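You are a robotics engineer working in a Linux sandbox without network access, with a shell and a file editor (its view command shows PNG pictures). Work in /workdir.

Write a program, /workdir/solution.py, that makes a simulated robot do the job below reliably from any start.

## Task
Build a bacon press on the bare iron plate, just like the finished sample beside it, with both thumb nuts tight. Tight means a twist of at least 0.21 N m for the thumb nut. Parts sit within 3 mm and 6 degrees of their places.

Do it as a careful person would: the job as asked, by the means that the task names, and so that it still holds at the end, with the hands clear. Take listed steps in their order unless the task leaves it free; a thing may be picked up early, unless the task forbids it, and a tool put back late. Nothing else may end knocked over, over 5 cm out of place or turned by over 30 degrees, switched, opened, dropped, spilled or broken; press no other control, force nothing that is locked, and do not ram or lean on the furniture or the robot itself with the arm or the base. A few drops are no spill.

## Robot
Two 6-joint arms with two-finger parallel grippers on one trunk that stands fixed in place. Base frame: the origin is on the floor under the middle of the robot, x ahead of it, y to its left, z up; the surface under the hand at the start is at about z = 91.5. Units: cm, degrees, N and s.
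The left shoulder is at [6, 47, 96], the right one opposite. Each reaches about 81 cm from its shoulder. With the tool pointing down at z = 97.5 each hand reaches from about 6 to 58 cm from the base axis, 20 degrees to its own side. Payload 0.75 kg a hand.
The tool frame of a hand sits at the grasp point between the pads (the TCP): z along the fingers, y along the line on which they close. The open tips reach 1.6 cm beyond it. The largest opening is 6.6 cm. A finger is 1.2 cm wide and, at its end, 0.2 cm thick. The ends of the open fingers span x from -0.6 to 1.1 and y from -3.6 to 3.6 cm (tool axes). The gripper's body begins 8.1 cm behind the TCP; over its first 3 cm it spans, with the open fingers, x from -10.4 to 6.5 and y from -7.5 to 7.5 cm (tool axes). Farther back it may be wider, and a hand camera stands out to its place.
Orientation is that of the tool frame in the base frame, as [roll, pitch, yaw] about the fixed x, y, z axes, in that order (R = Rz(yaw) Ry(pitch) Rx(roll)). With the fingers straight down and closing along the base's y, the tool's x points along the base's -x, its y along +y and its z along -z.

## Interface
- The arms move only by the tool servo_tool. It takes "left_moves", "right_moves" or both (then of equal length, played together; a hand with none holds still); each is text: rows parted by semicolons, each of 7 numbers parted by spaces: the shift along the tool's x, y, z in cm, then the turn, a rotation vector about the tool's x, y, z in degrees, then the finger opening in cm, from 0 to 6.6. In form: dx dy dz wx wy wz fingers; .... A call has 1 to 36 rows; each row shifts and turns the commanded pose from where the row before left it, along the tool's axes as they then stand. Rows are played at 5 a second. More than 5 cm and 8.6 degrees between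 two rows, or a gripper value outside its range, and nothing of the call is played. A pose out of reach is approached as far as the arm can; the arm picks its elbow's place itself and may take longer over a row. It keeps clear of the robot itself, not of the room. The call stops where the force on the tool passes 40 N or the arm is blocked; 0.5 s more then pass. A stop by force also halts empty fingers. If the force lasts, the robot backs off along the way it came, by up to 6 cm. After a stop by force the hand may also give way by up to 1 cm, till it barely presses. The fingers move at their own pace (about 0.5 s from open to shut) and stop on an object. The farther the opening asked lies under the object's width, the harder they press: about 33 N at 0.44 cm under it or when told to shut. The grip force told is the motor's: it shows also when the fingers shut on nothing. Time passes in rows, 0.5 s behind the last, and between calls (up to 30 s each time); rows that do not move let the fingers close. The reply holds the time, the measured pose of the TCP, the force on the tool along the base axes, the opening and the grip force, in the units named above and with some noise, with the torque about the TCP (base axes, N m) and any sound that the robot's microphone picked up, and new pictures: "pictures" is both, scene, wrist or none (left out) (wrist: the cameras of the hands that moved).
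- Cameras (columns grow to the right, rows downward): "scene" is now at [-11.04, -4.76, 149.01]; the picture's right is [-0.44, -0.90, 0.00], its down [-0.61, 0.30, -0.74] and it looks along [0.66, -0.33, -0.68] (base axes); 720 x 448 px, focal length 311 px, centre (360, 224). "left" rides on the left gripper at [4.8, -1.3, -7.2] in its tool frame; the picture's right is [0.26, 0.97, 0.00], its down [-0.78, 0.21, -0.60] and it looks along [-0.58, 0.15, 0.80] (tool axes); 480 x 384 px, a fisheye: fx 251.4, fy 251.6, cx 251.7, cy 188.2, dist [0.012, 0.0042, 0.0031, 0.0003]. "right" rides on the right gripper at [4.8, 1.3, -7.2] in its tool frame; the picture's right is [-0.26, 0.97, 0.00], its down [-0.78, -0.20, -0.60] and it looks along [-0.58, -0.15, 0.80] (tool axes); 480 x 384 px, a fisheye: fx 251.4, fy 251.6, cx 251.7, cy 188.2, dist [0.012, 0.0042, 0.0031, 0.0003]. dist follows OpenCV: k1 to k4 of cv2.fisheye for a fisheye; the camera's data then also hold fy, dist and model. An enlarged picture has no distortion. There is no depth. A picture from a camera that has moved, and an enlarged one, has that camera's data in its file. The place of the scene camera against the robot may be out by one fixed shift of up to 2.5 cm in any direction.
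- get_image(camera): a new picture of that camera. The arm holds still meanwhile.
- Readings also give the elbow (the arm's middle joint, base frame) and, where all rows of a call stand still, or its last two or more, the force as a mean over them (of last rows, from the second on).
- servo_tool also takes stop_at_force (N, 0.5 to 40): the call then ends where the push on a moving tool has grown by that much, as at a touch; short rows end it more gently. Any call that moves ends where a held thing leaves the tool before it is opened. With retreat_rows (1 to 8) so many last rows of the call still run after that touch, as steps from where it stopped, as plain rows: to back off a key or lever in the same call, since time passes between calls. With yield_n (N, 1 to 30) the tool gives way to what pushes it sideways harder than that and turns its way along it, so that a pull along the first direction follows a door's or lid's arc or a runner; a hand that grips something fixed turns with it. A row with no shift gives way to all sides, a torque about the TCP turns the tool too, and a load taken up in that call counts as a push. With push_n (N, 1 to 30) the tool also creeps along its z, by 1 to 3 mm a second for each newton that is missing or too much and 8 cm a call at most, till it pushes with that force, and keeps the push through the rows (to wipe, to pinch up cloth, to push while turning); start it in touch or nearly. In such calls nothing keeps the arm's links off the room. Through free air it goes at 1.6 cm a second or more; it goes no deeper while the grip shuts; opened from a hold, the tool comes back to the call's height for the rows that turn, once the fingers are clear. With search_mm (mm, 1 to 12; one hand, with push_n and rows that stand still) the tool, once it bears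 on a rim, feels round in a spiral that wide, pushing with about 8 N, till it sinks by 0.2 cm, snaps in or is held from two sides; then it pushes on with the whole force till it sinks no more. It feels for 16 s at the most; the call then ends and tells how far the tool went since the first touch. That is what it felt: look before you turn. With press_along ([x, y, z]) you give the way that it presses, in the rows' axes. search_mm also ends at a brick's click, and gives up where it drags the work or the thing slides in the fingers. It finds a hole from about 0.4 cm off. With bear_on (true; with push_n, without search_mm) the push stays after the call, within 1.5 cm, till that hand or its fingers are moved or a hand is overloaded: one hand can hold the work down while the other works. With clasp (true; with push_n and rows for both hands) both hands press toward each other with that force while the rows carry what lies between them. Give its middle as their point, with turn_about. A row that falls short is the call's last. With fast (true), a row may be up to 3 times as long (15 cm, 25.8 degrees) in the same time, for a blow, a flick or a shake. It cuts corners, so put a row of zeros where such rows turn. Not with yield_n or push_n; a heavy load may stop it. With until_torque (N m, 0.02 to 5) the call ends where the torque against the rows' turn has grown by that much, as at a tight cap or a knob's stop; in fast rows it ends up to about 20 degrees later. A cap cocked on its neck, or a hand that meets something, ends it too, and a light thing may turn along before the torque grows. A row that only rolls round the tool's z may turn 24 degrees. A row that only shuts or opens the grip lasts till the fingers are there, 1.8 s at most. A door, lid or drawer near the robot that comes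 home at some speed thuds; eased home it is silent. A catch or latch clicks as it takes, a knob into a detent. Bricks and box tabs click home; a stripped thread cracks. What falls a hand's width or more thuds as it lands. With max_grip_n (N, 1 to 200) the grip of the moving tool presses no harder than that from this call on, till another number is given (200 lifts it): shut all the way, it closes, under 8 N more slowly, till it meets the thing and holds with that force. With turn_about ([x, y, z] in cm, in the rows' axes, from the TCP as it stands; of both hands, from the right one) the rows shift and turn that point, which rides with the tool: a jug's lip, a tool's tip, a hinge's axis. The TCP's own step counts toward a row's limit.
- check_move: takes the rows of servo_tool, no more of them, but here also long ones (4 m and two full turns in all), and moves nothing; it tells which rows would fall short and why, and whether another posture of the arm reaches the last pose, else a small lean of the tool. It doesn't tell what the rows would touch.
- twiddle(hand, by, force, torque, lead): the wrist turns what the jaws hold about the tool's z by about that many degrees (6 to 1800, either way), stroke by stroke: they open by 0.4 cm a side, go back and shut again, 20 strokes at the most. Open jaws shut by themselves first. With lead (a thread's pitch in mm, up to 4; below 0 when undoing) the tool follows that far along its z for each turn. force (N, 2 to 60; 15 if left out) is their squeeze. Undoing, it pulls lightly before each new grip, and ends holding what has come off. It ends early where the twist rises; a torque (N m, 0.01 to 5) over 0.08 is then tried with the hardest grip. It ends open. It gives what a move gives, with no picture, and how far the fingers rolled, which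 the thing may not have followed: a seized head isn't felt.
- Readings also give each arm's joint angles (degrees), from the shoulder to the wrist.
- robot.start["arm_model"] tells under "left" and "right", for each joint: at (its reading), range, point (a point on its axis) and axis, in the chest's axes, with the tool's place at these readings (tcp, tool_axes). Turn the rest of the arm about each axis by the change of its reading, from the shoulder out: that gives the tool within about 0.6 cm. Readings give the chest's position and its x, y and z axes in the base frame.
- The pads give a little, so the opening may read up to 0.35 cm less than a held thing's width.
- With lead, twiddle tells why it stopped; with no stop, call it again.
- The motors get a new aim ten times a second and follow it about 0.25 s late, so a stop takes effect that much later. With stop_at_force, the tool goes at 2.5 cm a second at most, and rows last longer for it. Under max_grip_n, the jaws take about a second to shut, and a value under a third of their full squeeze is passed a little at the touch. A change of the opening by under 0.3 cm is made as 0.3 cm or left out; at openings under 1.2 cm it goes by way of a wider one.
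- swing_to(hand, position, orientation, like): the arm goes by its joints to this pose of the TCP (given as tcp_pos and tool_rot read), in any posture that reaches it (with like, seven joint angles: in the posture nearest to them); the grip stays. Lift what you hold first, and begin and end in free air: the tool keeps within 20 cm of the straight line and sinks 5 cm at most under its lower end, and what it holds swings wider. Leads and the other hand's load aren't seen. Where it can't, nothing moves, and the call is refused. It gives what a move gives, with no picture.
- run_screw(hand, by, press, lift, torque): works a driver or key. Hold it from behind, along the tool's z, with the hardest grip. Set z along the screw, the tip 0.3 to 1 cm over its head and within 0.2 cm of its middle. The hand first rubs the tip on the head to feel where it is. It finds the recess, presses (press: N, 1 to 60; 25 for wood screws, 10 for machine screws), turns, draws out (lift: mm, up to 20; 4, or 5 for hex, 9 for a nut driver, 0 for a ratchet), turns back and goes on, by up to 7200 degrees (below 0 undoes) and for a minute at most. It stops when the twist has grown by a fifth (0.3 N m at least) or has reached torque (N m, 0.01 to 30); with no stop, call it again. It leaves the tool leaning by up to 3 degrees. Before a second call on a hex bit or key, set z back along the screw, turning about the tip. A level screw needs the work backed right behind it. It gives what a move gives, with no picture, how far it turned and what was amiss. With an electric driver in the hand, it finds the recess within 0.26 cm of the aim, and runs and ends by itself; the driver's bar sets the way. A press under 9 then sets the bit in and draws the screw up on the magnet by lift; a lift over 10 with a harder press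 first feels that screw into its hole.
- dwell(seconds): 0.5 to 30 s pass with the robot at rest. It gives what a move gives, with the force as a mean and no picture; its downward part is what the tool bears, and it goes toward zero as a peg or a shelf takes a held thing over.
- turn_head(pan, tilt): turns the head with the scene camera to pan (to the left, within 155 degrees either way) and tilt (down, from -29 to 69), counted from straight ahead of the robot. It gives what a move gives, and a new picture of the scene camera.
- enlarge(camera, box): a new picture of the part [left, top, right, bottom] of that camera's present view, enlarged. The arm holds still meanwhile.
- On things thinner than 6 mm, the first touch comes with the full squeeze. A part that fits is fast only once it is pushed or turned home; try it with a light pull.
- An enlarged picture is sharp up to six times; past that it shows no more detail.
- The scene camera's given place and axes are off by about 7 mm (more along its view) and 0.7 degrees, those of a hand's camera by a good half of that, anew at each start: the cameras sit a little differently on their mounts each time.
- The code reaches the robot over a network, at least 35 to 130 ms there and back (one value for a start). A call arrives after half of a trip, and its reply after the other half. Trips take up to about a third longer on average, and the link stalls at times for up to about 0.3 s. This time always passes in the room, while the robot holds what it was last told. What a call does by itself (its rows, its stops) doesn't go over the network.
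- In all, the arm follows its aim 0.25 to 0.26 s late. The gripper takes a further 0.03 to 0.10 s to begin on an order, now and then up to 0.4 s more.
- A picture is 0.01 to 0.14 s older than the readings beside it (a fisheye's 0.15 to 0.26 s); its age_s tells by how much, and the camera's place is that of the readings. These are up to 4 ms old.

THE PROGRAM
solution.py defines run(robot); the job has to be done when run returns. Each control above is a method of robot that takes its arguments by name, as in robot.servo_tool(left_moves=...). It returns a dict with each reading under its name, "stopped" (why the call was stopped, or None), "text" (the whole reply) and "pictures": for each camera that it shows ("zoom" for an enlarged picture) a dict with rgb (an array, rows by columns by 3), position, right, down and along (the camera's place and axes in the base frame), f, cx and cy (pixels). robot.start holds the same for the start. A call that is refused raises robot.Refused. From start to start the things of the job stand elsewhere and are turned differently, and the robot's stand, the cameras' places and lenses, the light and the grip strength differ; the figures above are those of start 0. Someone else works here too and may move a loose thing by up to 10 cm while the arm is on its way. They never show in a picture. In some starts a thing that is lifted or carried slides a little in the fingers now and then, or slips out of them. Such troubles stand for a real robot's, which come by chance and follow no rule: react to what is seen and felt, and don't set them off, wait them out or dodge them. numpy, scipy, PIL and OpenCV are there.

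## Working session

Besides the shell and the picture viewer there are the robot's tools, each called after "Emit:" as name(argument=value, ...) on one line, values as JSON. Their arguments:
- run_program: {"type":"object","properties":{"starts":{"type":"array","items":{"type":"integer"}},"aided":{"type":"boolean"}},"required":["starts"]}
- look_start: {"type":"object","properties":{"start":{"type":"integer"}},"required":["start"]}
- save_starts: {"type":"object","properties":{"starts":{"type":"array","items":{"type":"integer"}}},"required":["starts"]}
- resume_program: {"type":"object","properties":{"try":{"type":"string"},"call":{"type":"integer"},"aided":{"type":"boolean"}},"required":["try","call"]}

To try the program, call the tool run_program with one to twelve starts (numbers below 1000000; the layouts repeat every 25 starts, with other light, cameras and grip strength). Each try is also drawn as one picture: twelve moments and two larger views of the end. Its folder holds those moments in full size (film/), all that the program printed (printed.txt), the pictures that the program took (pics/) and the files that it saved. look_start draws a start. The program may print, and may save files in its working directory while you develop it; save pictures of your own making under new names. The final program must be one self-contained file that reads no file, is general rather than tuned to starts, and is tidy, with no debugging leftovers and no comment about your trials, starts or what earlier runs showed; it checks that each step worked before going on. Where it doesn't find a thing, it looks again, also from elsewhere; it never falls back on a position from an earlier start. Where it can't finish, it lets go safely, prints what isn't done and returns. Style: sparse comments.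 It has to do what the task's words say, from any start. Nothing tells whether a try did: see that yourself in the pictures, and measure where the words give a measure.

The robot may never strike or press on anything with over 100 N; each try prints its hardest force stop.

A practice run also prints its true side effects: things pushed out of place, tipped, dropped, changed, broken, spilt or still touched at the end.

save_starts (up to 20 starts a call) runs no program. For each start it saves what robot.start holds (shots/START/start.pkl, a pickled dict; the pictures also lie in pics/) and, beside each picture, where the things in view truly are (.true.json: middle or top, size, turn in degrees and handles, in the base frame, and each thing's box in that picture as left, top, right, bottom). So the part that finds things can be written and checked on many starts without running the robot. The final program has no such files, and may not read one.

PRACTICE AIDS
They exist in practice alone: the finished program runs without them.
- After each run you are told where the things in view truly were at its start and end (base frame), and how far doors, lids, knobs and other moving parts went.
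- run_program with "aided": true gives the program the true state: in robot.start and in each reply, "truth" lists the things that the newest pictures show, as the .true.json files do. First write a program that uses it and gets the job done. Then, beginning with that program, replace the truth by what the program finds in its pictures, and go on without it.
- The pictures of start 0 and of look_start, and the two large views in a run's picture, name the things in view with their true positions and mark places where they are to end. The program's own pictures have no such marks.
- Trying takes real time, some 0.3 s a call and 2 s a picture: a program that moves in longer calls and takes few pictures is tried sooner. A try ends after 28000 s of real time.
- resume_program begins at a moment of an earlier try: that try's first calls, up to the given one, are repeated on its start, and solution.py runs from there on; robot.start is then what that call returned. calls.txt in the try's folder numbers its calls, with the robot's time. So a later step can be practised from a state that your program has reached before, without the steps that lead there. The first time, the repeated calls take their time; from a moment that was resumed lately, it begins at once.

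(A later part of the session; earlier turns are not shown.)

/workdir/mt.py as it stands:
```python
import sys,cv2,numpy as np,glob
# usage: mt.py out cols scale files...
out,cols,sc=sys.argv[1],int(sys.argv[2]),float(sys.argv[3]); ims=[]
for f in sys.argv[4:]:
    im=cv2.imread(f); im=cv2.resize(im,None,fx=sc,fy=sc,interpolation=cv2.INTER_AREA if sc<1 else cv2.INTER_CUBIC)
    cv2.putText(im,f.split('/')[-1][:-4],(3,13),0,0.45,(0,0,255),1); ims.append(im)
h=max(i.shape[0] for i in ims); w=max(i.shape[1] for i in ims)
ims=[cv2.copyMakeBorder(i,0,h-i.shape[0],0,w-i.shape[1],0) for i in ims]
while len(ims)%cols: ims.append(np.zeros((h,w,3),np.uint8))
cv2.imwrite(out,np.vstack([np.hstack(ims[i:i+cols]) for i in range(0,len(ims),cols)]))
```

Emit:
run_program(starts=[1,2,4,6,8,9,10,11,12,13,14,15], aided=true)

```text
start 1: the program ran to its end; ended at 1444 s after 898 calls; force stops 0; side effects: none; picture: runs/030_start1/film.png
truly, at the start (base frame, cm): bacon press plate middle [45.6, -12.1, 96.9], turned -94.0 degrees; press weight middle [44.0, 8.4, 92.1], turned -96.0 degrees; copper heat shield middle [34.2, 10.4, 92.0], turned -78.0 degrees; walnut grip middle [44.7, -29.9, 92.5], turned -112.0 degrees; steel spacer middle [45.9, -41.1, 93.2], turned 27.0 degrees; brass ferrule middle [38.7, -45.6, 92.3], turned 34.0 degrees; steel spacer middle [33.3, -22.2, 93.2], turned -97.0 degrees; brass ferrule middle [59.3, -20.7, 92.3], turned -179.0 degrees; thumb nut middle [34.1, -1.1, 92.2], turned 125.0 degrees; thumb nut middle [34.5, -11.1, 92.2], turned -50.0 degrees
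truly, at the end (base frame, cm): bacon press plate middle [46.6, -23.7, 96.9], turned -83.0 degrees; press weight middle [49.4, -19.3, 95.3], turned -63.0 degrees; copper heat shield middle [34.2, 10.4, 92.0], turned -78.0 degrees; walnut grip middle [53.2, -43.6, 92.5], turned 45.0 degrees; steel spacer middle [45.8, -41.5, 93.2], turned 23.0 degrees; brass ferrule middle [38.7, -45.6, 92.3], turned 34.0 degrees; steel spacer middle [33.3, -22.2, 93.2], turned -97.0 degrees; brass ferrule middle [59.3, -20.7, 92.3], turned -179.0 degrees; thumb nut middle [34.1, -1.1, 92.2], turned 125.0 degrees; thumb nut middle [34.5, -11.1, 92.2], turned -50.0 degrees
Setback: dropped.
Setback: dropped.
Setback: dropped.
Setback: the weight cannot be made out.
Setback: the weight cannot be made out.
Setback: the weight cannot be made out.
Giving up: too much has gone wrong
Not done: mounting a weight, mounting a spacer, mounting a spacer, mounting a shield, moun

start 2: the program ran to its end; ended at 521 s after 387 calls; force stops 0; side effects: bp weight on the floor; picture: runs/030_start2/film.png
truly, at the start (base frame, cm): bacon press plate middle [54.6, -0.7, 96.9], turned -172.0 degrees; press weight middle [50.8, 20.3, 92.1], turned -81.0 degrees; copper heat shield middle [42.8, 18.0, 92.0], turned 91.0 degrees; walnut grip middle [59.1, -19.4, 92.5], turned -96.0 degrees; steel spacer middle [41.4, 3.2, 93.2], turned -69.0 degrees; brass ferrule middle [51.7, -18.1, 92.3], turned 85.0 degrees; steel spacer middle [46.4, -17.6, 93.2], turned 158.0 degrees; brass ferrule middle [55.9, -34.3, 92.3], turned 111.0 degrees; thumb nut middle [38.8, -1.1, 92.2], turned -1.0 degrees; thumb nut middle [40.8, -10.5, 92.2], turned 26.0 degrees; finished sample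 press middle [61.5, 17.5, 97.1], turned -90.0 degrees
truly, at the end (base frame, cm): bacon press plate middle [43.9, -30.2, 96.9], turned -122.0 degrees; press weight middle [23.4, -26.9, 0.6], turned -83.0 degrees; copper heat shield middle [43.6, -10.1, 92.0], turned 157.0 degrees; walnut grip middle [51.8, -63.1, 92.5], turned -157.0 degrees; steel spacer middle [41.4, 3.2, 93.2], turned -69.0 degrees; brass ferrule middle [41.8, -53.4, 92.3], turned 163.0 degrees; steel spacer middle [47.8, -49.6, 93.2], turned 118.0 degrees; brass ferrule middle [53.9, -51.7, 92.3], turned 92.0 degrees; thumb nut middle [38.8, -1.1, 92.2], turned -1.0 degrees; thumb nut middle [47.9, -57.5, 92.2], turned -42.0 degrees
Setback: the nut is not where it was.
Setback: dropped.
Setback: no weight can be reached.
Setback: no weight can be reached.
Setback: no weight can be reached.
Setback: no weight can be reached.
Giving up: too much has gone wrong
Not done: mounting a weight, mounting a spacer, mounting a spacer, mounting a shield, moun

start 4: the program ran to its end; ended at 906 s after 666 calls; force stops 0; side effects: none; picture: runs/030_start4/film.png
truly, at the start (base frame, cm): bacon press plate middle [45.4, -8.0, 96.9], turned -89.0 degrees; press weight middle [42.0, 13.3, 92.1], turned -94.0 degrees; copper heat shield middle [34.2, 11.0, 92.0], turned -83.0 degrees; walnut grip middle [48.1, -29.7, 92.5], turned -86.0 degrees; steel spacer middle [58.7, -13.2, 93.2], turned 5.0 degrees; brass ferrule middle [34.5, -13.7, 92.3], turned 39.0 degrees; steel spacer middle [39.5, -38.9, 93.2], turned 27.0 degrees; brass ferrule middle [41.9, -33.0, 92.3], turned -61.0 degrees; thumb nut middle [31.4, -4.7, 92.2], turned 120.0 degrees; thumb nut middle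 [36.1, -22.0, 92.2], turned -81.0 degrees
truly, at the end (base frame, cm): bacon press plate middle [46.7, -28.0, 96.9], turned -75.0 degrees; press weight middle [45.2, -30.4, 93.3], turned 55.0 degrees; copper heat shield middle [34.2, 11.0, 92.0], turned -83.0 degrees; walnut grip middle [51.6, -61.5, 92.5], turned -157.0 degrees; steel spacer middle [53.5, -47.8, 93.2], turned -29.0 degrees; brass ferrule middle [47.4, -45.8, 92.3], turned -9.0 degrees; steel spacer middle [41.5, -47.8, 93.2], turned 34.0 degrees; brass ferrule middle [45.4, -55.7, 92.3], turned -95.0 degrees; thumb nut middle [31.4, -4.7, 92.2], turned 120.0 degrees; thumb nut middle [39.5, -65.5, 92.9], turned 1.0 degrees
Setback: r (stopped in row 11 : the held thing left the tool; the commanded pose is now th
Setback: dropped.
Setback: dropped.
Setback: no weight can be reached.
Setback: no weight can be reached.
Setback: no weight can be reached.
Giving up: too much has gone wrong
Not done: mounting a weight, mounting a spacer, mounting a spacer, mounting a shield, moun

start 6: the program ran to its end; ended at 610 s after 467 calls; force stops 0; side effects: none; picture: runs/030_start6/film.png
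truly, at the start (base frame, cm): bacon press plate middle [45.1, -8.3, 96.9], turned -89.0 degrees; press weight middle [46.0, 10.8, 92.1], turned 90.0 degrees; copper heat shield middle [37.5, 13.7, 92.0], turned -114.0 degrees; walnut grip middle [48.9, -28.4, 92.5], turned -76.0 degrees; steel spacer middle [37.2, -31.1, 93.2], turned -109.0 degrees; brass ferrule middle [36.0, -25.7, 92.3], turned 144.0 degrees; steel spacer middle [58.9, -11.5, 93.2], turned 175.0 degrees; brass ferrule middle [55.8, -24.2, 92.3], turned -39.0 degrees; thumb nut middle [34.1, -5.9, 92.2], turned -125.0 degrees; thumb nut middle [35.9, -20.8, 92.2], turned 137.0 degrees
truly, at the end (base frame, cm): bacon press plate middle [44.7, -28.0, 96.9], turned -90.0 degrees; press weight middle [47.4, -25.2, 93.3], turned 45.0 degrees; copper heat shield middle [37.5, 13.7, 92.0], turned -114.0 degrees; walnut grip middle [49.9, -63.6, 92.5], turned -179.0 degrees; steel spacer middle [54.0, -51.7, 93.2], turned 84.0 degrees; brass ferrule middle [47.9, -45.8, 92.3], turned 36.0 degrees; steel spacer middle [43.8, -51.6, 93.2], turned 135.0 degrees; brass ferrule middle [53.7, -41.7, 92.3], turned -28.0 degrees; thumb nut middle [34.1, -5.9, 92.2], turned -125.0 degrees; thumb nut middle [40.0, -57.6, 92.2], turned 51.0 degrees
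Setback: the weight is not where it was.
Setback: dropped.
Setback: no weight can be reached.
Setback: no weight can be reached.
Setback: no weight can be reached.
Setback: no weight can be reached.
Giving up: too much has gone wrong
Not done: mounting a weight, mounting a spacer, mounting a spacer, mounting a shield, moun

start 8: the program ran to its end; ended at 876 s after 524 calls; force stops 0; side effects: none; picture: runs/030_start8/film.png
truly, at the start (base frame, cm): bacon press plate middle [48.6, -10.6, 96.9], turned 88.0 degrees; press weight middle [47.8, 8.5, 92.1], turned -80.0 degrees; copper heat shield middle [40.0, 10.5, 92.0], turned -88.0 degrees; walnut grip middle [58.0, -28.0, 92.5], turned -92.0 degrees; steel spacer middle [48.2, -36.9, 93.2], turned -77.0 degrees; brass ferrule middle [45.8, -30.7, 92.3], turned -125.0 degrees; steel spacer middle [59.2, -13.4, 93.2], turned 85.0 degrees; brass ferrule middle [38.6, -17.5, 92.3], turned -98.0 degrees; thumb nut middle [38.6, -9.8, 92.2], turned -34.0 degrees; thumb nut middle [47.0, -23.3, 92.2], turned 95.0 degrees
truly, at the end (base frame, cm): bacon press plate middle [46.0, -27.7, 96.9], turned 90.0 degrees; press weight middle [47.8, 8.5, 92.1], turned -80.0 degrees; copper heat shield middle [40.0, 10.5, 92.0], turned -88.0 degrees; walnut grip middle [58.0, -28.0, 92.5], turned -92.0 degrees; steel spacer middle [53.7, -47.9, 93.2], turned -91.0 degrees; brass ferrule middle [45.7, -47.8, 92.3], turned -146.0 degrees; steel spacer middle [59.2, -13.4, 93.2], turned 85.0 degrees; brass ferrule middle [38.6, -17.5, 92.3], turned -98.0 degrees; thumb nut middle [38.6, -9.8, 92.2], turned -34.0 degrees; thumb nut middle [49.8, -53.8, 92.2], turned -172.0 degrees
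Setback: the left hand camera shows too little.
Setback: the weight is not where it was.
Setback: the weight is not where it was.
Setback: the weight is not where it was.
Setback: the weight is not where it was.
Setback: the weight is not where it was.
Giving up: too much has gone wrong
Not done: mounting a weight, mounting a spacer, mounting a spacer, mounting a shield, moun

start 9: the program ran to its end; ended at 566 s after 386 calls; force stops 1, the hardest at 40 N; side effects: none; picture: runs/030_start9/film.png
truly, at the start (base frame, cm): bacon press plate middle [49.6, -7.1, 96.9], turned -91.0 degrees; press weight middle [51.8, 15.7, 92.1], turned -89.0 degrees; copper heat shield middle [41.0, 14.4, 92.0], turned -96.0 degrees; walnut grip middle [50.8, -25.7, 92.5], turned -108.0 degrees; steel spacer middle [59.5, -12.8, 93.2], turned -165.0 degrees; brass ferrule middle [41.9, -40.3, 92.3], turned -54.0 degrees; steel spacer middle [49.7, -35.9, 93.2], turned -157.0 degrees; brass ferrule middle [41.7, -30.0, 92.3], turned -112.0 degrees; thumb nut middle [38.5, 1.6, 92.2], turned 111.0 degrees; thumb nut middle [38.9, -21.9, 92.2], turned -35.0 degrees
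truly, at the end (base frame, cm): bacon press plate middle [42.5, -23.1, 96.9], turned -99.0 degrees; press weight middle [42.6, -23.0, 93.3], turned 81.0 degrees; copper heat shield middle [41.0, 14.4, 92.0], turned -96.0 degrees; walnut grip middle [53.6, -49.4, 92.5], turned -157.0 degrees; steel spacer middle [59.5, -12.8, 93.2], turned -165.0 degrees; brass ferrule middle [41.9, -40.3, 92.3], turned -54.0 degrees; steel spacer middle [49.7, -35.9, 93.2], turned -157.0 degrees; brass ferrule middle [47.7, -43.7, 92.3], turned -139.0 degrees; thumb nut middle [38.5, 1.6, 92.2], turned 111.0 degrees; thumb nut middle [41.6, -47.7, 92.2], turned -75.0 degrees
Setback: dropped.
Setback: dropped.
Setback: dropped.
Setback: r (stopped in row 6 : the force on the tool passed its limit at 40 N (the reading
Giving up: experiment over
Not done: mounting a spacer, mounting a spacer, mounting a shield, mounting a ferrule, mou

start 10: the program ran to its end; ended at 541 s after 363 calls; force stops 0; side effects: none; picture: runs/030_start10/film.png
truly, at the start (base frame, cm): bacon press plate middle [43.2, -11.1, 96.9], turned -89.0 degrees; press weight middle [44.2, 8.4, 92.1], turned -116.0 degrees; copper heat shield middle [34.1, 9.6, 92.0], turned -101.0 degrees; walnut grip middle [53.1, -21.4, 92.5], turned -108.0 degrees; steel spacer middle [34.4, -42.4, 93.2], turned 144.0 degrees; brass ferrule middle [37.4, -26.5, 92.3], turned -107.0 degrees; steel spacer middle [58.2, -10.0, 93.2], turned -113.0 degrees; brass ferrule middle [44.8, -44.8, 92.3], turned 119.0 degrees; thumb nut middle [35.0, -3.5, 92.2], turned -101.0 degrees; thumb nut middle [35.2, -8.5, 92.2], turned -178.0 degrees; finished sample press middle [56.5, 7.5, 97.1], turned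 -90.0 degrees
truly, at the end (base frame, cm): bacon press plate middle [37.5, -22.2, 96.9], turned -77.0 degrees; press weight middle [37.6, -22.2, 93.3], turned 103.0 degrees; copper heat shield middle [54.8, -47.3, 92.0], turned -134.0 degrees; walnut grip middle [53.8, -21.6, 92.5], turned -103.0 degrees; steel spacer middle [34.4, -42.4, 93.2], turned 144.0 degrees; brass ferrule middle [44.8, -37.3, 92.3], turned -96.0 degrees; steel spacer middle [58.2, -10.0, 93.2], turned -113.0 degrees; brass ferrule middle [44.8, -44.8, 92.3], turned 119.0 degrees; thumb nut middle [35.0, -3.5, 92.2], turned -101.0 degrees; thumb nut middle [52.9, -35.2, 92.2], turned 25.0 degrees
Setback: dropped.
Setback: dropped.
Setback: dropped.
Giving up: experiment over
Not done: mounting a spacer, mounting a spacer, mounting a shield, mounting a ferrule, mou

start 11: the program ran to its end; ended at 430 s after 250 calls; force stops 0; side effects: bp weight on the floor; picture: runs/030_start11/film.png
truly, at the start (base frame, cm): bacon press plate middle [41.6, -10.9, 96.9], turned -91.0 degrees; press weight middle [43.7, 10.1, 92.1], turned -88.0 degrees; copper heat shield middle [35.4, 11.0, 92.0], turned -99.0 degrees; walnut grip middle [51.3, -32.8, 92.5], turned -102.0 degrees; steel spacer middle [59.2, -12.5, 93.2], turned 151.0 degrees; brass ferrule middle [57.6, -34.7, 92.3], turned -104.0 degrees; steel spacer middle [56.5, -43.5, 93.2], turned -123.0 degrees; brass ferrule middle [39.2, -42.7, 92.3], turned -169.0 degrees; thumb nut middle [32.3, -10.6, 92.2], turned -55.0 degrees; thumb nut middle [39.5, -24.5, 92.2], turned -68.0 degrees
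truly, at the end (base frame, cm): bacon press plate middle [40.2, -20.9, 96.9], turned -91.0 degrees; press weight middle [24.8, 10.1, 0.6], turned 120.0 degrees; copper heat shield middle [35.4, 11.0, 92.0], turned -99.0 degrees; walnut grip middle [51.3, -32.8, 92.5], turned -102.0 degrees; steel spacer middle [59.2, -12.5, 93.2], turned 151.0 degrees; brass ferrule middle [57.6, -34.7, 92.3], turned -104.0 degrees; steel spacer middle [56.5, -43.5, 93.2], turned -123.0 degrees; brass ferrule middle [39.2, -42.7, 92.3], turned -169.0 degrees; thumb nut middle [32.3, -10.6, 92.2], turned -55.0 degrees; thumb nut middle [46.3, -45.8, 92.2], turned 35.0 degrees
Setback: the left arm stopped (stopped in row 5 (left hand): the held thing left the tool;
Setback: the weight is not where it was.
Giving up: the weight is nowhere to be seen
Not done: mounting a weight, mounting a spacer, mounting a spacer, mounting a shield, moun

start 12: the program ran to its end; ended at 1093 s after 731 calls; force stops 24, the hardest at 44 N; side effects: none; picture: runs/030_start12/film.png
truly, at the start (base frame, cm): bacon press plate middle [47.7, 2.8, 96.9], turned -79.0 degrees; press weight middle [45.8, 23.2, 92.1], turned -87.0 degrees; copper heat shield middle [34.3, 23.0, 92.0], turned -88.0 degrees; walnut grip middle [40.4, -18.4, 92.5], turned -121.0 degrees; steel spacer middle [36.6, -28.0, 93.2], turned -55.0 degrees; brass ferrule middle [33.9, 0.5, 92.3], turned -79.0 degrees; steel spacer middle [44.1, -29.7, 93.2], turned 117.0 degrees; brass ferrule middle [48.7, -20.0, 92.3], turned 58.0 degrees; thumb nut middle [39.8, 15.9, 92.2], turned 88.0 degrees; thumb nut middle [34.7, -6.0, 92.2], turned -134.0 degrees; finished sample press middle [56.5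, 22.5, 97.1], turned -90.0 degrees
truly, at the end (base frame, cm): bacon press plate middle [45.5, -27.4, 96.9], turned -78.0 degrees; press weight middle [40.7, -26.3, 93.3], turned -55.0 degrees; copper heat shield middle [34.3, 23.0, 92.0], turned -88.0 degrees; walnut grip middle [45.1, -49.5, 92.5], turned -157.0 degrees; steel spacer middle [41.0, -43.6, 93.2], turned -81.0 degrees; brass ferrule middle [33.9, 0.5, 92.3], turned -79.0 degrees; steel spacer middle [53.0, -39.6, 93.2], turned 103.0 degrees; brass ferrule middle [49.1, -55.4, 92.3], turned 19.0 degrees; thumb nut middle [39.8, 15.9, 92.2], turned 88.0 degrees; thumb nut middle [34.7, -6.0, 92.2], turned -134.0 degrees; finished sample press middle [56.5, 22.5, 97.1], turned -90.0 degrees
Setback: dropped.
Setback: r (stopped in row 8 : the force on the tool passed its limit at 44 N (the reading
Setback: r (stopped in row 8 : the force on the tool passed its limit at 41 N (the reading
Setback: r (stopped in row 7 : the force on the tool passed its limit at 44 N (the reading
Setback: r (stopped in row 25 : the force on the tool passed its limit at 40 N (the readin
Setback: r (stopped in row 8 : the force on the tool passed its limit at 41 N (the reading
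Giving up: too much has gone wrong
Not done: mounting a weight, mounting a spacer, mounting a spacer, mounting a shield, moun

start 13: the program ran to its end; ended at 652 s after 467 calls; force stops 0; side effects: none; picture: runs/030_start13/film.png
truly, at the start (base frame, cm): bacon press plate middle [52.2, -14.0, 96.9], turned -2.0 degrees; press weight middle [46.3, 5.0, 92.1], turned -102.0 degrees; copper heat shield middle [35.8, 2.2, 92.0], turned -107.0 degrees; walnut grip middle [47.2, -33.2, 92.5], turned -76.0 degrees; steel spacer middle [33.3, -41.8, 93.2], turned -22.0 degrees; brass ferrule middle [45.4, -22.5, 92.3], turned -130.0 degrees; steel spacer middle [54.3, -27.1, 93.2], turned 156.0 degrees; brass ferrule middle [34.5, -32.0, 92.3], turned -8.0 degrees; thumb nut middle [39.5, -14.3, 92.2], turned -62.0 degrees; thumb nut middle [40.3, -24.3, 92.2], turned 172.0 degrees
truly, at the end (base frame, cm): bacon press plate middle [48.0, -49.3, 96.9], turned -74.0 degrees; press weight middle [48.1, -49.3, 93.3], turned 106.0 degrees; copper heat shield middle [35.8, 2.2, 92.0], turned -107.0 degrees; walnut grip middle [38.1, -65.7, 92.5], turned 158.0 degrees; steel spacer middle [33.3, -41.8, 93.2], turned -22.0 degrees; brass ferrule middle [34.1, -23.9, 92.3], turned 11.0 degrees; steel spacer middle [50.1, -67.8, 93.2], turned 109.0 degrees; brass ferrule middle [34.5, -32.0, 92.3], turned -8.0 degrees; thumb nut middle [39.5, -14.3, 92.2], turned -62.0 degrees; thumb nut middle [38.8, -19.4, 92.2], turned 172.0 degrees
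Setback: the nut is not where it was.
Setback: dropped.
Setback: dropped.
Setback: dropped.
Giving up: experiment over
Not done: mounting a spacer, mounting a spacer, mounting a shield, mounting a ferrule, mou

start 14: the program ran to its end; ended at 560 s after 455 calls; force stops 0; side effects: none; picture: runs/030_start14/film.png
truly, at the start (base frame, cm): bacon press plate middle [45.1, -7.0, 96.9], turned -90.0 degrees; press weight middle [42.6, 12.9, 92.1], turned -84.0 degrees; copper heat shield middle [33.5, 16.0, 92.0], turned -86.0 degrees; walnut grip middle [49.3, -24.4, 92.5], turned -74.0 degrees; steel spacer middle [38.9, -18.9, 93.2], turned -168.0 degrees; brass ferrule middle [33.7, -27.8, 92.3], turned 61.0 degrees; steel spacer middle [32.7, 4.5, 93.2], turned -82.0 degrees; brass ferrule middle [59.9, -19.0, 92.3], turned -173.0 degrees; thumb nut middle [36.5, -6.4, 92.2], turned -102.0 degrees; thumb nut middle [33.4, -15.4, 92.2], turned -95.0 degrees; finished sample press middle [56.5, 12.5, 97.1], turned -90.0 degrees
truly, at the end (base frame, cm): bacon press plate middle [43.2, -24.3, 96.9], turned -89.0 degrees; press weight middle [46.8, -22.3, 93.3], turned -112.0 degrees; copper heat shield middle [33.5, 16.0, 92.0], turned -86.0 degrees; walnut grip middle [50.9, -61.3, 92.5], turned -134.0 degrees; steel spacer middle [40.9, -61.5, 93.2], turned -156.0 degrees; brass ferrule middle [54.8, -49.1, 92.3], turned -38.0 degrees; steel spacer middle [32.7, 4.5, 93.2], turned -82.0 degrees; brass ferrule middle [44.6, -49.1, 92.3], turned 157.0 degrees; thumb nut middle [40.7, -41.4, 92.2], turned -148.0 degrees; thumb nut middle [48.7, -43.4, 92.2], turned -138.0 degrees
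Setback: dropped.
Setback: no weight can be reached.
Setback: no weight can be reached.
Setback: no weight can be reached.
Setback: no weight can be reached.
Setback: no weight can be reached.
Giving up: too much has gone wrong
Not done: mounting a weight, mounting a spacer, mounting a spacer, mounting a shield, moun

start 15: the program ran to its end; ended at 857 s after 609 calls; force stops 0; side effects: none; picture: runs/030_start15/film.png
truly, at the start (base frame, cm): bacon press plate middle [46.4, -12.1, 96.9], turned -90.0 degrees; press weight middle [44.9, 7.7, 92.1], turned -92.0 degrees; copper heat shield middle [35.5, 9.2, 92.0], turned 105.0 degrees; walnut grip middle [59.3, -23.0, 92.5], turned -74.0 degrees; steel spacer middle [42.4, -37.7, 93.2], turned -109.0 degrees; brass ferrule middle [55.4, -7.5, 92.3], turned 61.0 degrees; steel spacer middle [48.9, -41.4, 93.2], turned -26.0 degrees; brass ferrule middle [34.4, -25.0, 92.3], turned -135.0 degrees; thumb nut middle [35.0, -2.3, 92.2], turned -139.0 degrees; thumb nut middle [36.7, -10.7, 92.2], turned -43.0 degrees
truly, at the end (base frame, cm): bacon press plate middle [43.5, -24.0, 96.9], turned -76.0 degrees; press weight middle [44.8, -24.3, 95.3], turned -115.0 degrees; copper heat shield middle [35.5, 9.2, 92.0], turned 105.0 degrees; walnut grip middle [53.9, -53.6, 92.5], turned 1.0 degrees; steel spacer middle [39.8, -63.7, 93.2], turned -45.0 degrees; brass ferrule middle [53.9, -45.5, 92.3], turned 25.0 degrees; steel spacer middle [51.7, -63.6, 93.2], turned -55.0 degrees; brass ferrule middle [45.9, -41.7, 92.3], turned 104.0 degrees; thumb nut middle [41.9, -47.5, 92.2], turned 163.0 degrees; thumb nut middle [53.9, -37.6, 92.2], turned -89.0 degrees
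Setback: r (stopped in row 25 : the held thing left the tool; the commanded pose is now th
Setback: the grip is not where it was.
Setback: the weight cannot be made out.
Setback: the weight cannot be made out.
Setback: the fingers missed the grip.
Setback: no weight can be reached.
Giving up: too much has gone wrong
Not done: mounting a weight, mounting a spacer, mounting a spacer, mounting a shield, moun
```

```bash
cd /workdir; for s in 1 2 4 6 9 10 12 13 14 15; do echo == $s; grep "DROP\|IDENT weight" runs/030_start$s/dev.txt | cut -c1-200 | head -9; done; python3 t25.py runs/030_start11 runs/030_start15 runs/030_start4
```

```text
== 1
  97 161.0  DROP weight [-1.65 -3.54  0.  ] -23 [([-9.0, -1.6, 1.7], 9, -17)]
 124 202.1  IDENT weight {'weight': '0.70/0.93'} true [ 45.7 -33.5  93.2] err [ 0.64 -0.28  0.38] yaw -1.2 tilt 9/9.0
 143 229.6  DROP weight [-2.3   5.44  0.  ] -30 [([-1.7, 6.7, 1.6], 11, -26)]
 167 262.5  IDENT weight {'weight': '0.68/1.00'} true [ 36.8 -26.9  93.1] err [ 0.82 -0.1   0.13] yaw 0.5 tilt 11/9.2
 186 292.6  DROP weight [ 2.02 -4.64  0.  ] 47 [([4.4, -1.8, 3.8], 90, 20)]
 225 361.6  IDENT weight {'weight': '0.13/0.95'} true [ 44.7 -20.1  95.3] err [ 6.65  0.54 -3.2 ] yaw -7.2 tilt 90/0.0
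 228 365.8  IDENT weight {'weight': '0.12/0.93'} true [ 44.7 -20.1  95.3] err [ 5.83 -1.09 -3.2 ] yaw -1.7 tilt 90/0.0
 231 371.8  IDENT weight {'weight': '0.22/0.89'} true [ 44.7 -20.1  95.3] err [ 5.43 -2.52 -1.72] yaw 0.0 tilt 90/3.4
 253 403.2  IDENT weight {'weight': '0.34/0.59'} true [ 44.7 -20.1  95.3] err [ 4.09 -4.75 -2.19] yaw 4.9 tilt 90/10.5
== 2
 237 378.9  DROP weight [-1.81  0.69  0.  ] 0 [([-8.2, 19.5, -90.9], 180, 39)]
 267 428.9  IDENT weight {'weight': '0.68/0.51'} true [ 23.4 -26.9   0.6] err [38.44 44.49 93.02] yaw -8.4 tilt 180/2.5
== 4
 180 307.4  DROP weight [-0.67 -4.2   0.  ] 0 [([0.0, -3.8, 1.8], 0, 0)]
 190 319.4  IDENT weight {'weight': '0.72/0.80'} true [ 46.7 -25.   93.3] err [ 0.81 -0.01  0.43] yaw 0.8 tilt 0/11.6
 207 346.5  DROP weight [-2.52  0.57  0.  ] -29 [([-1.9, 3.0, 1.8], 180, -49)]
 231 379.3  IDENT weight {'weight': '0.62/1.00'} true [ 40.  -27.1  93.3] err [ 0.18 -0.41  0.54] yaw 0.4 tilt 180/2.1
 267 430.6  IDENT weight {'weight': '0.61/1.00'} true [ 42.5 -27.7  93.3] err [ 0.62 -0.09  0.44] yaw -0.6 tilt 180/1.6
 324 507.5  IDENT weight {'weight': '0.61/1.00'} true [ 43.8 -28.8  93.3] err [ 0.6  -0.18  0.4 ] yaw -0.6 tilt 180/1.9
 405 616.2  IDENT weight {'weight': '0.60/1.00'} true [ 45.2 -30.4  93.3] err [ 0.55 -0.14  0.39] yaw 0.4 tilt 180/1.8
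== 6
  97 161.1  IDENT weight {'weight': '0.78/1.00'} true [43.5  1.1 92.1] err [0.6  0.08 0.  ] yaw -0.6 tilt 0/0.0
 140 233.2  DROP weight [ 2.43 -2.44  0.  ] -45 [([3.1, -2.2, 1.8], 0, -44)]
 164 266.2  IDENT weight {'weight': '0.66/0.75'} true [ 47.9 -24.6  93.3] err [ 0.1  -0.32  0.35] yaw -0.8 tilt 0/2.1
 353 527.3  IDENT weight {'weight': '0.69/0.86'} true [ 47.4 -25.2  93.3] err [ 0.22 -0.35  0.27] yaw -1.1 tilt 0/3.8
== 9
 152 247.7  DROP weight [-0.71 -1.18  0.  ] 13 [([2.1, -6.6, 1.2], 167, -1)]
 162 259.6  IDENT weight {'weight': '0.75/0.96'} true [ 50.1 -22.2  92.7] err [ 0.42 -0.24  0.29] yaw -0.9 tilt 167/15.0
 183 301.5  DROP weight [-0.84 -4.02  0.  ] 0 [([-0.0, -3.3, 1.8], 180, 1)]
 193 315.3  IDENT weight {'weight': '0.69/0.84'} true [ 46.5 -23.8  93.3] err [ 0.71 -0.41  0.37] yaw 0.5 tilt 180/10.7
 213 344.9  DROP weight [-2.54 -3.7   0.  ] 4 [([-2.1, -3.5, 1.8], 180, 4)]
 223 356.0  IDENT weight {'weight': '0.58/0.81'} true [ 46.5 -25.9  93.3] err [ 0.9  -0.53  0.22] yaw 1.8 tilt 180/10.8
 244 382.4  IDENT weight {'weight': '0.72/0.94'} true [ 46.5 -25.9  93.3] err [ 0.46 -0.47  0.35] yaw 0.1 tilt 180/1.2
 266 410.2  IDENT weight {'weight': '0.61/0.82'} true [ 46.3 -25.   93.3] err [ 0.48 -0.53  0.35] yaw -0.6 tilt 180/3.7
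== 10
 180 293.9  DROP weight [-2.47  0.77  0.  ] -45 [([0.9, 3.5, 1.8], 180, -75)]
 203 326.4  IDENT weight {'weight': '0.74/1.00'} true [ 35.9 -19.8  93.3] err [-0.35 -0.78 -0.03] yaw -0.7 tilt 180/1.7
 224 363.1  DROP weight [ 0.15 -1.24  0.  ] 0 [([0.9, -7.3, 1.3], 15, 4)]
 234 374.8  IDENT weight {'weight': '0.78/0.96'} true [ 46.6 -21.   92.8] err [-0.46 -0.95  0.02] yaw -0.4 tilt 15/16.5
 254 404.4  DROP weight [ 0.17 -0.54  0.  ] 0 [([1.7, -8.2, 0.6], 180, 1)]
 264 415.8  IDENT weight {'weight': '0.73/0.89'} true [ 48.1 -20.   92.1] err [-0.41 -0.96  0.  ] yaw -0.8 tilt 180/0.0
== 12
 214 352.8  DROP weight [1.66 4.8  0.  ] 22 [([2.9, 5.7, 1.8], 0, 22)]
 237 384.5  IDENT weight {'weight': '0.73/1.00'} true [ 37.  -22.   93.3] err [ 1.2  -0.31  0.14] yaw -1.4 tilt 0/0.5
 256 411.2  IDENT weight {'weight': '0.75/1.00'} true [ 37.2 -21.9  93.3] err [ 1.13 -0.28  0.1 ] yaw -1.4 tilt 0/0.7
 275 438.5  IDENT weight {'weight': '0.77/0.98'} true [ 37.3 -21.7  93.3] err [ 1.19 -0.33  0.13] yaw -0.9 tilt 0/0.8
 294 465.6  IDENT weight {'weight': '0.78/0.98'} true [ 37.4 -21.6  93.3] err [ 1.15 -0.29  0.09] yaw -0.6 tilt 0/0.8
 309 488.4  IDENT weight {'weight': '0.77/1.00'} true [ 37.6 -21.4  93.3] err [ 1.17 -0.23  0.05] yaw -0.6 tilt 0/0.8
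 328 515.4  IDENT weight {'weight': '0.78/1.00'} true [ 37.6 -21.3  93.3] err [ 1.18 -0.33  0.07] yaw -0.7 tilt 0/0.8
 347 542.6  IDENT weight {'weight': '0.79/0.96'} true [ 37.7 -21.2  93.3] err [ 1.17 -0.33  0.08] yaw -1.2 tilt 0/0.7
 362 564.9  IDENT weight {'weight': '0.79/0.98'} true [ 37.7 -21.2  93.3] err [ 1.23 -0.43  0.07] yaw -1.2 tilt 0/1.0
== 13
 166 250.4  DROP weight [ 0.1  -3.81  0.  ] 0 [([0.0, -3.5, 1.8], 0, 0)]
 190 281.6  IDENT weight {'weight': '0.73/0.84'} true [ 44.8 -33.5  93.3] err [-0.06 -0.11  0.01] yaw 0.8 tilt 0/1.3
 209 307.2  DROP weight [-1.04 -2.8   0.  ] 0 [([-0.5, -7.2, 1.2], 166, 0)]
 271 413.9  IDENT weight {'weight': '0.81/0.91'} true [ 41.1 -34.   92.7] err [ 0.17 -0.19  0.16] yaw 0.3 tilt 166/14.4
 290 440.9  DROP weight [-2.9   4.45  0.  ] 0 [([-3.4, 5.0, 1.6], 157, 1)]
 300 454.0  IDENT weight {'weight': '0.77/0.91'} true [ 52.5 -28.1  93.1] err [ 0.22 -0.22 -0.02] yaw -0.9 tilt 157/23.3
 346 511.8  IDENT weight {'weight': '0.74/1.00'} true [ 53.2 -29.   92.1] err [ 0.25 -0.24  0.  ] yaw 0.0 tilt 180/0.0
== 14
 160 255.0  DROP weight [ 0.48 -2.12  0.  ] -21 [([2.2, -2.1, 1.8], 0, -23)]
 184 286.5  IDENT weight {'weight': '0.72/0.67'} true [ 46.8 -22.3  93.3] err [ 1.44 -0.25  0.07] yaw 0.2 tilt 0/3.3
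== 15
 176 302.7  IDENT weight {'weight': '0.42/0.69'} true [ 45.3 -24.8  95.3] err [ 1.31 -0.74 -2.51] yaw -2.8 tilt 90/15.5
 325 527.5  IDENT weight {'weight': '0.18/0.99'} true [ 44.8 -24.3  95.3] err [ 9.06  7.77 -3.2 ] yaw -1.7 tilt 90/0.0
 328 531.3  IDENT weight {'weight': '0.21/1.00'} true [ 44.8 -24.3  95.3] err [ 9.3   9.48 -3.2 ] yaw -5.7 tilt 90/0.0
 331 536.3  IDENT weight {'weight': '0.14/0.88'} true [ 44.8 -24.3  95.3] err [ 8.96 10.48 -3.2 ] yaw -5.4 tilt 90/0.0
 368 599.9  IDENT weight {'weight': '0.15/0.95'} true [ 44.8 -24.3  95.3] err [ 7.84  5.62 -2.61] yaw -1.4 tilt 90/8.1
 371 603.8  IDENT weight {'weight': '0.18/1.00'} true [ 44.8 -24.3  95.3] err [ 8.08  8.31 -2.2 ] yaw -1.4 tilt 90/9.8
 374 608.8  IDENT weight {'weight': '0.10/0.86'} true [ 44.8 -24.3  95.3] err [ 7.19  8.43 -2.54] yaw -14.5 tilt 90/7.4
 396 639.7  IDENT weight {'weight': '0.46/0.68'} true [ 44.8 -24.3  95.3] err [ 1.41  0.02 -2.45] yaw -0.6 tilt 90/4.0
030_start11 84 l weight row 5  / 25 [26 -2  2] -> [28 -2  3] :: 0.0s [ 25  10 -90]/176 thud
030_start15 44 r weight row 25 / 36 [44 -5  5] -> [ 48 -21  18] :: 0.0s [ 45 -25   4]/90 
030_start4 50 r nut row 11 / 20 [ 36 -22   4] -> [ 47 -31   6] :: 0.0s [ 43 -22   1]/180 
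```

```bash
cd /workdir && grep -n "calibrate left" runs/030_start8/dev.txt; awk '/calibrate left/{f=1} f' runs/030_start8/dev.txt | cut -c1-200 | head -64
```

```text
122: 100 138.4 calibrate left
143: 114 168.8 calibrate left
 100 138.4 calibrate left
 101 145.7  go l 13 [ 31.5   19.92 108.36] miss [-0.16  0.04 -0.14] [-0.4  0.   0.2  0.5  0.2 -0.6] F [-8. 11. -7.] w 2.99
 102 145.7  fingers 0.68 [-0.03 -0.01  0.18] [ 0.1  -0.2   0.11]
 103 145.7  see shield OK 0.51 0.80 sd [2.83 2.91 2.  ] d [-0.63 -2.58  4.67] [-6.5  2.9  0.7] true [40.  10.5 92. ] err [ 0.52 -0.08  0.  ] yaw 0.5 tilt 0/0.0
 103 145.7  see weight FAIL 0.22 0.72 sd [0.47 0.54 0.33] d [0. 0. 0.] [0. 0. 0.] true [47.8  8.5 92.1] err [0.69 0.03 0.  ] yaw -0.7 tilt 0/0.0
 104 151.2  go l 11 [ 32.09  -0.67 108.05] miss [ 0.2   0.   -0.45] [-0.1  0.5 -0.1  0.8  0.1 -0. ] F [ 4. -6.  8.] w 2.99
 105 151.2  see weight FAIL 0.25 0.93 sd [0.59 1.06 0.52] d [0. 0. 0.] [0. 0. 0.] true [47.8  8.5 92.1] err [0.69 0.03 0.  ] yaw -0.7 tilt 0/0.0
 105 151.2  see plate FAIL 0.15 0.57 sd [0.57 0.83 0.67] d [0. 0. 0.] [0. 0. 0.] true [ 46.  -27.7  96.9] err [ 0.7  -0.21  0.05] yaw 0.2 tilt 0/0.0
 106 158.2  go l 16 [ 27.92   6.69 108.73] miss [-0.14  0.14  0.23] [-0.2 -0.4  0.2  0.3  0.2  0. ] F [ 10. -19.  10.] w 2.99
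 107 158.2  see shield FAIL 0.48 0.62 sd [0.46 0.66 0.45] d [0. 0. 0.] [0. 0. 0.] true [40.  10.5 92. ] err [ 0.52 -0.08  0.  ] yaw 0.5 tilt 0/0.0
 107 158.2  see weight FAIL 0.32 0.36 sd [0.7  0.74 0.49] d [0. 0. 0.] [0. 0. 0.] true [47.8  8.5 92.1] err [0.69 0.03 0.  ] yaw -0.7 tilt 0/0.0
 108 163.7  go l 22 [ 45.22  22.56 108.14] miss [ 0.12 -0.08 -0.36] [-0.   0.4  0.1  0.  -0.2  0.1] F [-7.  3. -3.] w 2.99
 109 163.7  see shield FAIL 0.23 0.69 sd [0.72 0.46 0.7 ] d [0. 0. 0.] [0. 0. 0.] true [40.  10.5 92. ] err [ 0.52 -0.08  0.  ] yaw 0.5 tilt 0/0.0
 109 163.7  see weight FAIL 0.27 0.55 sd [0.67 0.67 0.64] d [0. 0. 0.] [0. 0. 0.] true [47.8  8.5 92.1] err [0.69 0.03 0.  ] yaw -0.7 tilt 0/0.0
 109 163.7 PRINT Setback: the left hand camera shows too little.
 109 163.7 recover
 110 168.8 go l 20 [ 29.89  46.92 119.07] miss [-0.1  -0.09  0.07] [ 0.1 -0.5  0.3 -0.5 -0.3  0.1] F [ 8.  0. 10.] w 2.99
 114 168.8 survey 0.7s real 291 plate[ 46.7 -27.9] sample[62.8  7.4] weight[48.5  8.5] spacer[ 60.  -13.6] spacer[ 54.3 -48.2] shield[40.5 10.4] ferrule[ 39.  -17.5] ferrule[ 46.1 -47.9] grip[ 58.8 -2
 114 168.8   offsets [-0.11  0.03 -0.05 -0.51 -1.12  2.61] [ 0.32  2.58  2.03 -2.95  1.77  0.67] scene [0.27 2.21 0.92] plate true [ 46.  -27.7  96.9] err [ 0.7  -0.21  0.05] yaw 0.2 tilt 0/0.0
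 114 168.8 plan_mount weight[48.5  8.5] -> None 0.0s
 114 168.8 plan_relay weight[48.5  8.5] -> (30.10,(4.26,left,-1.41,0.79,0.00),T[44.  -2.  91.5],(6.43,left,-0.00,0.79,-0.00)) 2.0s
 114 168.8 calibrate left
 115 175.8  go l 13 [ 31.75  19.93 108.63] miss [0.13 0.06 0.13] [ 0.2 -0.  -0.2  0.   0.1  0.1] F [-7.  9. -8.] w 2.99
 116 175.8  fingers 0.68 [-0.04  0.03  0.2 ] [ 0.18 -0.36  0.2 ]
 117 175.8  see shield OK 0.58 0.65 sd [0.5  0.63 0.48] d [0.34 0.17 0.8 ] [0.4 0.2 0.1] true [40.  10.5 92. ] err [ 0.62 -0.04  0.  ] yaw 0.2 tilt 0/0.0
 117 175.8  see weight FAIL 0.20 0.81 sd [0.38 0.47 0.28] d [0. 0. 0.] [0. 0. 0.] true [47.8  8.5 92.1] err [ 0.76 -0.    0.  ] yaw -0.7 tilt 0/0.0
 118 181.2  go l 11 [ 31.71  -0.7  108.16] miss [-0.1  -0.23 -0.34] [-0.3  0.6 -0.3  0.3  0.1 -0.2] F [ 0. -0.  4.] w 2.99
 119 181.2  see shield OK 0.55 0.85 sd [0.33 0.81 0.41] d [-0.38 -1.52  0.67] [-1.  -0.2 -0.8] true [40.  10.5 92. ] err [ 0.6  -0.39  0.  ] yaw 1.8 tilt 0/0.0
 119 181.2  see weight FAIL 0.33 0.82 sd [0.36 0.47 0.23] d [0. 0. 0.] [0. 0. 0.] true [47.8  8.5 92.1] err [ 0.73 -0.18  0.  ] yaw -0.6 tilt 0/0.0
 119 181.2  see plate FAIL 0.16 0.60 sd [0.37 0.7  0.53] d [0. 0. 0.] [0. 0. 0.] true [ 46.  -27.7  96.9] err [ 0.79 -0.4   0.05] yaw 0.3 tilt 0/0.0
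 119 181.2  see nut FAIL 0.32 1.00 sd [0.52 0.33 0.34] d [0. 0. 0.] [0. 0. 0.] true [38.6 -9.8 92.2] err [ 0.49 -0.18  0.05] tilt 0/0.0
 119 181.2  see ferrule FAIL 0.34 0.57 sd [0.58 0.33 0.42] d [0. 0. 0.] [0. 0. 0.] true [ 38.6 -17.5  92.3] err [ 0.5  -0.21  0.  ] tilt 0/0.0
 120 187.9  go l 15 [ 27.64   7.03 108.47] miss [-0.13  0.1  -0.03] [ 0.  -0.2  0.4 -0.2  0.1  0.3] F [ 4. -8.  1.] w 2.99
 121 187.9  see shield OK 0.52 0.58 sd [0.24 0.23 0.26] d [0.45 0.44 0.14] [ 0.9 -0.7 -0.2] true [40.  10.5 92. ] err [ 0.78 -0.44  0.  ] yaw 1.5 tilt 0/0.0
 121 187.9  see weight FAIL 0.19 0.36 sd [0.36 0.45 0.2 ] d [0. 0. 0.] [0. 0. 0.] true [47.8  8.5 92.1] err [ 0.89 -0.25  0.  ] yaw -0.7 tilt 0/0.0
 121 187.9  see nut FAIL 0.13 1.00 sd [0.52 0.33 0.36] d [0. 0. 0.] [0. 0. 0.] true [38.6 -9.8 92.2] err [ 0.62 -0.22  0.05] tilt 0/0.0
 122 193.4  go l 21 [ 44.52  22.69 108.91] miss [-0.01 -0.11  0.41] [-0.   0.1 -1.1 -0.3  0.6 -0.2] F [-13.   7. -11.] w 2.99
 123 193.4  see shield FAIL 0.24 0.73 sd [0.31 0.31 0.39] d [0. 0. 0.] [0. 0. 0.] true [40.  10.5 92. ] err [ 0.78 -0.44  0.  ] yaw 1.5 tilt 0/0.0
 123 193.4  see weight FAIL 0.23 0.46 sd [0.43 0.52 0.41] d [0. 0. 0.] [0. 0. 0.] true [47.8  8.5 92.1] err [ 0.89 -0.25  0.  ] yaw -0.7 tilt 0/0.0
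 124 198.3 go l 19 [ 30.08  46.89 119.  ] miss [ 0.09 -0.12  0.  ] [-0.1 -0.2  0.2 -0.2 -0.6 -0.1] F [ 9. -1. 11.] w 2.99
 128 198.3 survey 0.9s real 335 plate[ 46.9 -28.2] sample[63.   7.2] weight[48.7  8.2] spacer[ 60.2 -13.9] spacer[ 54.4 -48.4] shield[40.8 10.1] ferrule[ 39.2 -17.8] ferrule[ 46.2 -48.2] grip[ 59.  -2
 128 198.3   offsets [-0.32 -0.05  0.07 -0.49 -1.14  2.54] [-0.84  4.58  1.19 -1.91  0.35 -2.57] scene [0.45 2.07 1.11] plate true [ 46.  -27.7  96.9] err [ 0.86 -0.47  0.05] yaw 0.2 tilt 0/0.0
 128 198.3 plan_mount weight[48.7  8.2] -> None 0.0s
 128 198.3 plan_relay weight[48.7  8.2] -> (28.54,(4.26,left,-1.41,0.79,0.00),T[44.  -4.  91.5],(7.78,left,0.00,0.79,-0.00)) 2.5s
 128 198.3 take weight[48.7  8.2] (4.26,left,-1.41,0.79,0.00)
 129 208.2  go l 23 [48.38 11.25 96.36] miss [0.14 0.07 0.43] [ 0.1 -0.3 -0.3  0.2  0.1  0. ] F [ 4. -2.  6.] w 6.6
 130 208.2  see weight FAIL 0.20 0.76 sd [0.56 0.6  0.51] d [0. 0. 0.] [0. 0. 0.] true [47.8  8.5 92.1] err [ 0.91 -0.25  0.  ] yaw -0.7 tilt 0/0.0
 131 208.2  see weight FAIL 0.13 1.00 sd [0.99 1.06 0.75] d [0. 0. 0.] [0. 0. 0.] true [47.8  8.5 92.1] err [ 0.91 -0.25  0.  ] yaw -0.7 tilt 0/0.0
 131 208.2 PRINT Setback: the weight is not where it was.
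 131 208.2 recover
 132 211.0  go l 7 [ 48.17  11.44 106.73] miss [-0.11  0.13  0.03] [ 0.  -0.2  0.   0.3  0.4 -0.1] F [-2.  2. -8.] w 6.6
 133 215.8 go l 20 [ 30.2   46.87 118.88] miss [ 0.21 -0.14 -0.12] [ 0.   0.2  0.1 -0.5 -0.4  0.3] F [ 8. -0.  8.] w 6.6
 137 215.8 survey 0.9s real 369 plate[ 46.9 -28.2] sample[63.   7.2] weight[48.7  8.2] spacer[ 60.2 -13.9] spacer[ 54.4 -48.4] shield[40.8 10.1] ferrule[ 39.2 -17.8] ferrule[ 46.2 -48.2] grip[ 59.  -2
 137 215.8   offsets [-0.33 -0.05  0.07 -0.49 -1.14  2.54] [-0.84  4.59  1.18 -1.91  0.35 -2.56] scene [0.44 2.09 1.12] plate true [ 46.  -27.7  96.9] err [ 0.86 -0.47  0.05] yaw 0.2 tilt 0/0.0
 137 215.8 examine weight[48.7  8.2]
 138 221.9  go r 17 [ 35.08  -8.97 108.57] miss [-0.18  0.18  0.07] [ 0.6  0.3 -0.6 -0.6  0.4  0.5] F [ -9. -13.  -7.] w 6.58
 139 221.9  see plate OK 0.71 0.77 sd [0.44 0.45 0.26] d [-0.08 -0.06 -0.14] [ 0.1 -0.1 -0.6] true [ 46.  -27.7  96.9] err [ 0.92 -0.54  0.05] yaw -0.3 tilt 0/0.0
 139 221.9  see shield OK 0.73 0.71 sd [0.32 0.51 0.27] d [ 0.07 -0.26  0.08] [ 0.  -0.1 -0. ] true [40.  10.5 92. ] err [ 0.92 -0.29  0.  ] yaw 0.2 tilt 0/0.0
 139 221.9  see grip OK 0.86 0.85 sd [0.33 0.43 0.18] d [-0.03  0.02 -0.01] [ 0.  0. -0.] true [ 58.  -28.   92.5] err [ 0.95 -0.56  0.  ] yaw -0.3 tilt 0/0.0
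 139 221.9  see nut OK 0.74 1.00 sd [0.35 0.28 0.13] d [ 0.12 -0.05  0.03] [0. 0. 0.] true [38.6 -9.8 92.2] err [ 0.74 -0.23  0.05] tilt 0/0.0
 139 221.9  see ferrule OK 0.71 1.00 sd [0.34 0.27 0.12] d [ 0.13 -0.1   0.  ] [-0.  0.  0.] true [ 38.6 -17.5  92.3] err [ 0.73 -0.3   0.  ] tilt 0/0.0
 140 221.9  see weight OK 0.82 1.00 sd [0.82 0.86 0.17] d [ 0.01 -0.02 -0.02] [ 0.1 -0.  -0. ] true [47.8  8.5 92.1] err [ 1.09 -0.1   0.  ] yaw -0.6 tilt 0/0.0
 140 221.9  IDENT weight {'weight': '0.83/1.00'} true [47.8  8.5 92.1] err [ 1.09 -0.1   0.  ] yaw -0.6 tilt 0/0.0
 141 227.1 go r 17 [ 30.11 -47.07 118.87] miss [ 0.12 -0.08 -0.13] [-0.6  0.1  0.2  0.5 -0.4 -0.6] F [9. 1. 8.] w 6.58
```

```bash
cd /workdir && python3 mt.py pics/m.png 3 1 runs/030_start8/s0103_shield.jpg runs/030_start8/s0103_weight.jpg runs/030_start8/s0105_weight.jpg; grep -h -A6 "calibrate" runs/029_*/dev.txt runs/030_*/dev.txt | grep " see " | grep "sd \[[1-9]" | awk '{print $4,$5,$6,$7}' | sort -k3,3n | awk '{printf "%s ", $0; if (NR%6==0) print ""}'
```

```text
shield FAIL 0.31 0.45 shield OK 0.51 0.80 shield OK 0.54 0.66 shield OK 0.55 0.54 shield OK 0.55 0.70 shield OK 0.55 0.75 
shield OK 0.56 0.82 shield OK 0.57 0.59 shield OK 0.58 0.93 shield OK 0.60 0.57 shield OK 0.61 0.62 shield OK 0.63 0.57 
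shield OK 0.69 0.61 grip OK 0.71 0.48 shield OK 0.71 0.58 shield OK 0.72 0.53 shield OK 0.72 0.55 shield OK 0.72 0.59 
shield OK 0.73 0.61 grip OK 0.74 0.60 shield OK 0.74 0.55 shield OK 0.74 0.62 shield OK 0.76 0.57 weight OK 0.77 0.53 
weight OK 0.79 0.75 grip OK 0.80 1.00 shield OK 0.81 0.57 grip OK 0.82 0.57 plate OK 0.82 0.85 grip OK 0.83 0.56 
grip OK 0.83 0.64 grip OK 0.83 0.65 grip OK 0.84 0.38 grip OK 0.84 0.52 grip OK 0.84 0.54 grip OK 0.84 0.57 
grip OK 0.84 0.71 grip OK 0.85 0.49 grip OK 0.85 0.52 grip OK 0.85 0.59 grip OK 0.85 0.59 grip OK 0.85 0.63 
weight OK 0.85 0.55 grip OK 0.86 0.55 grip OK 0.87 0.70 grip OK 0.88 0.57 grip OK 0.89 0.59 grip OK 0.90 0.54 
```

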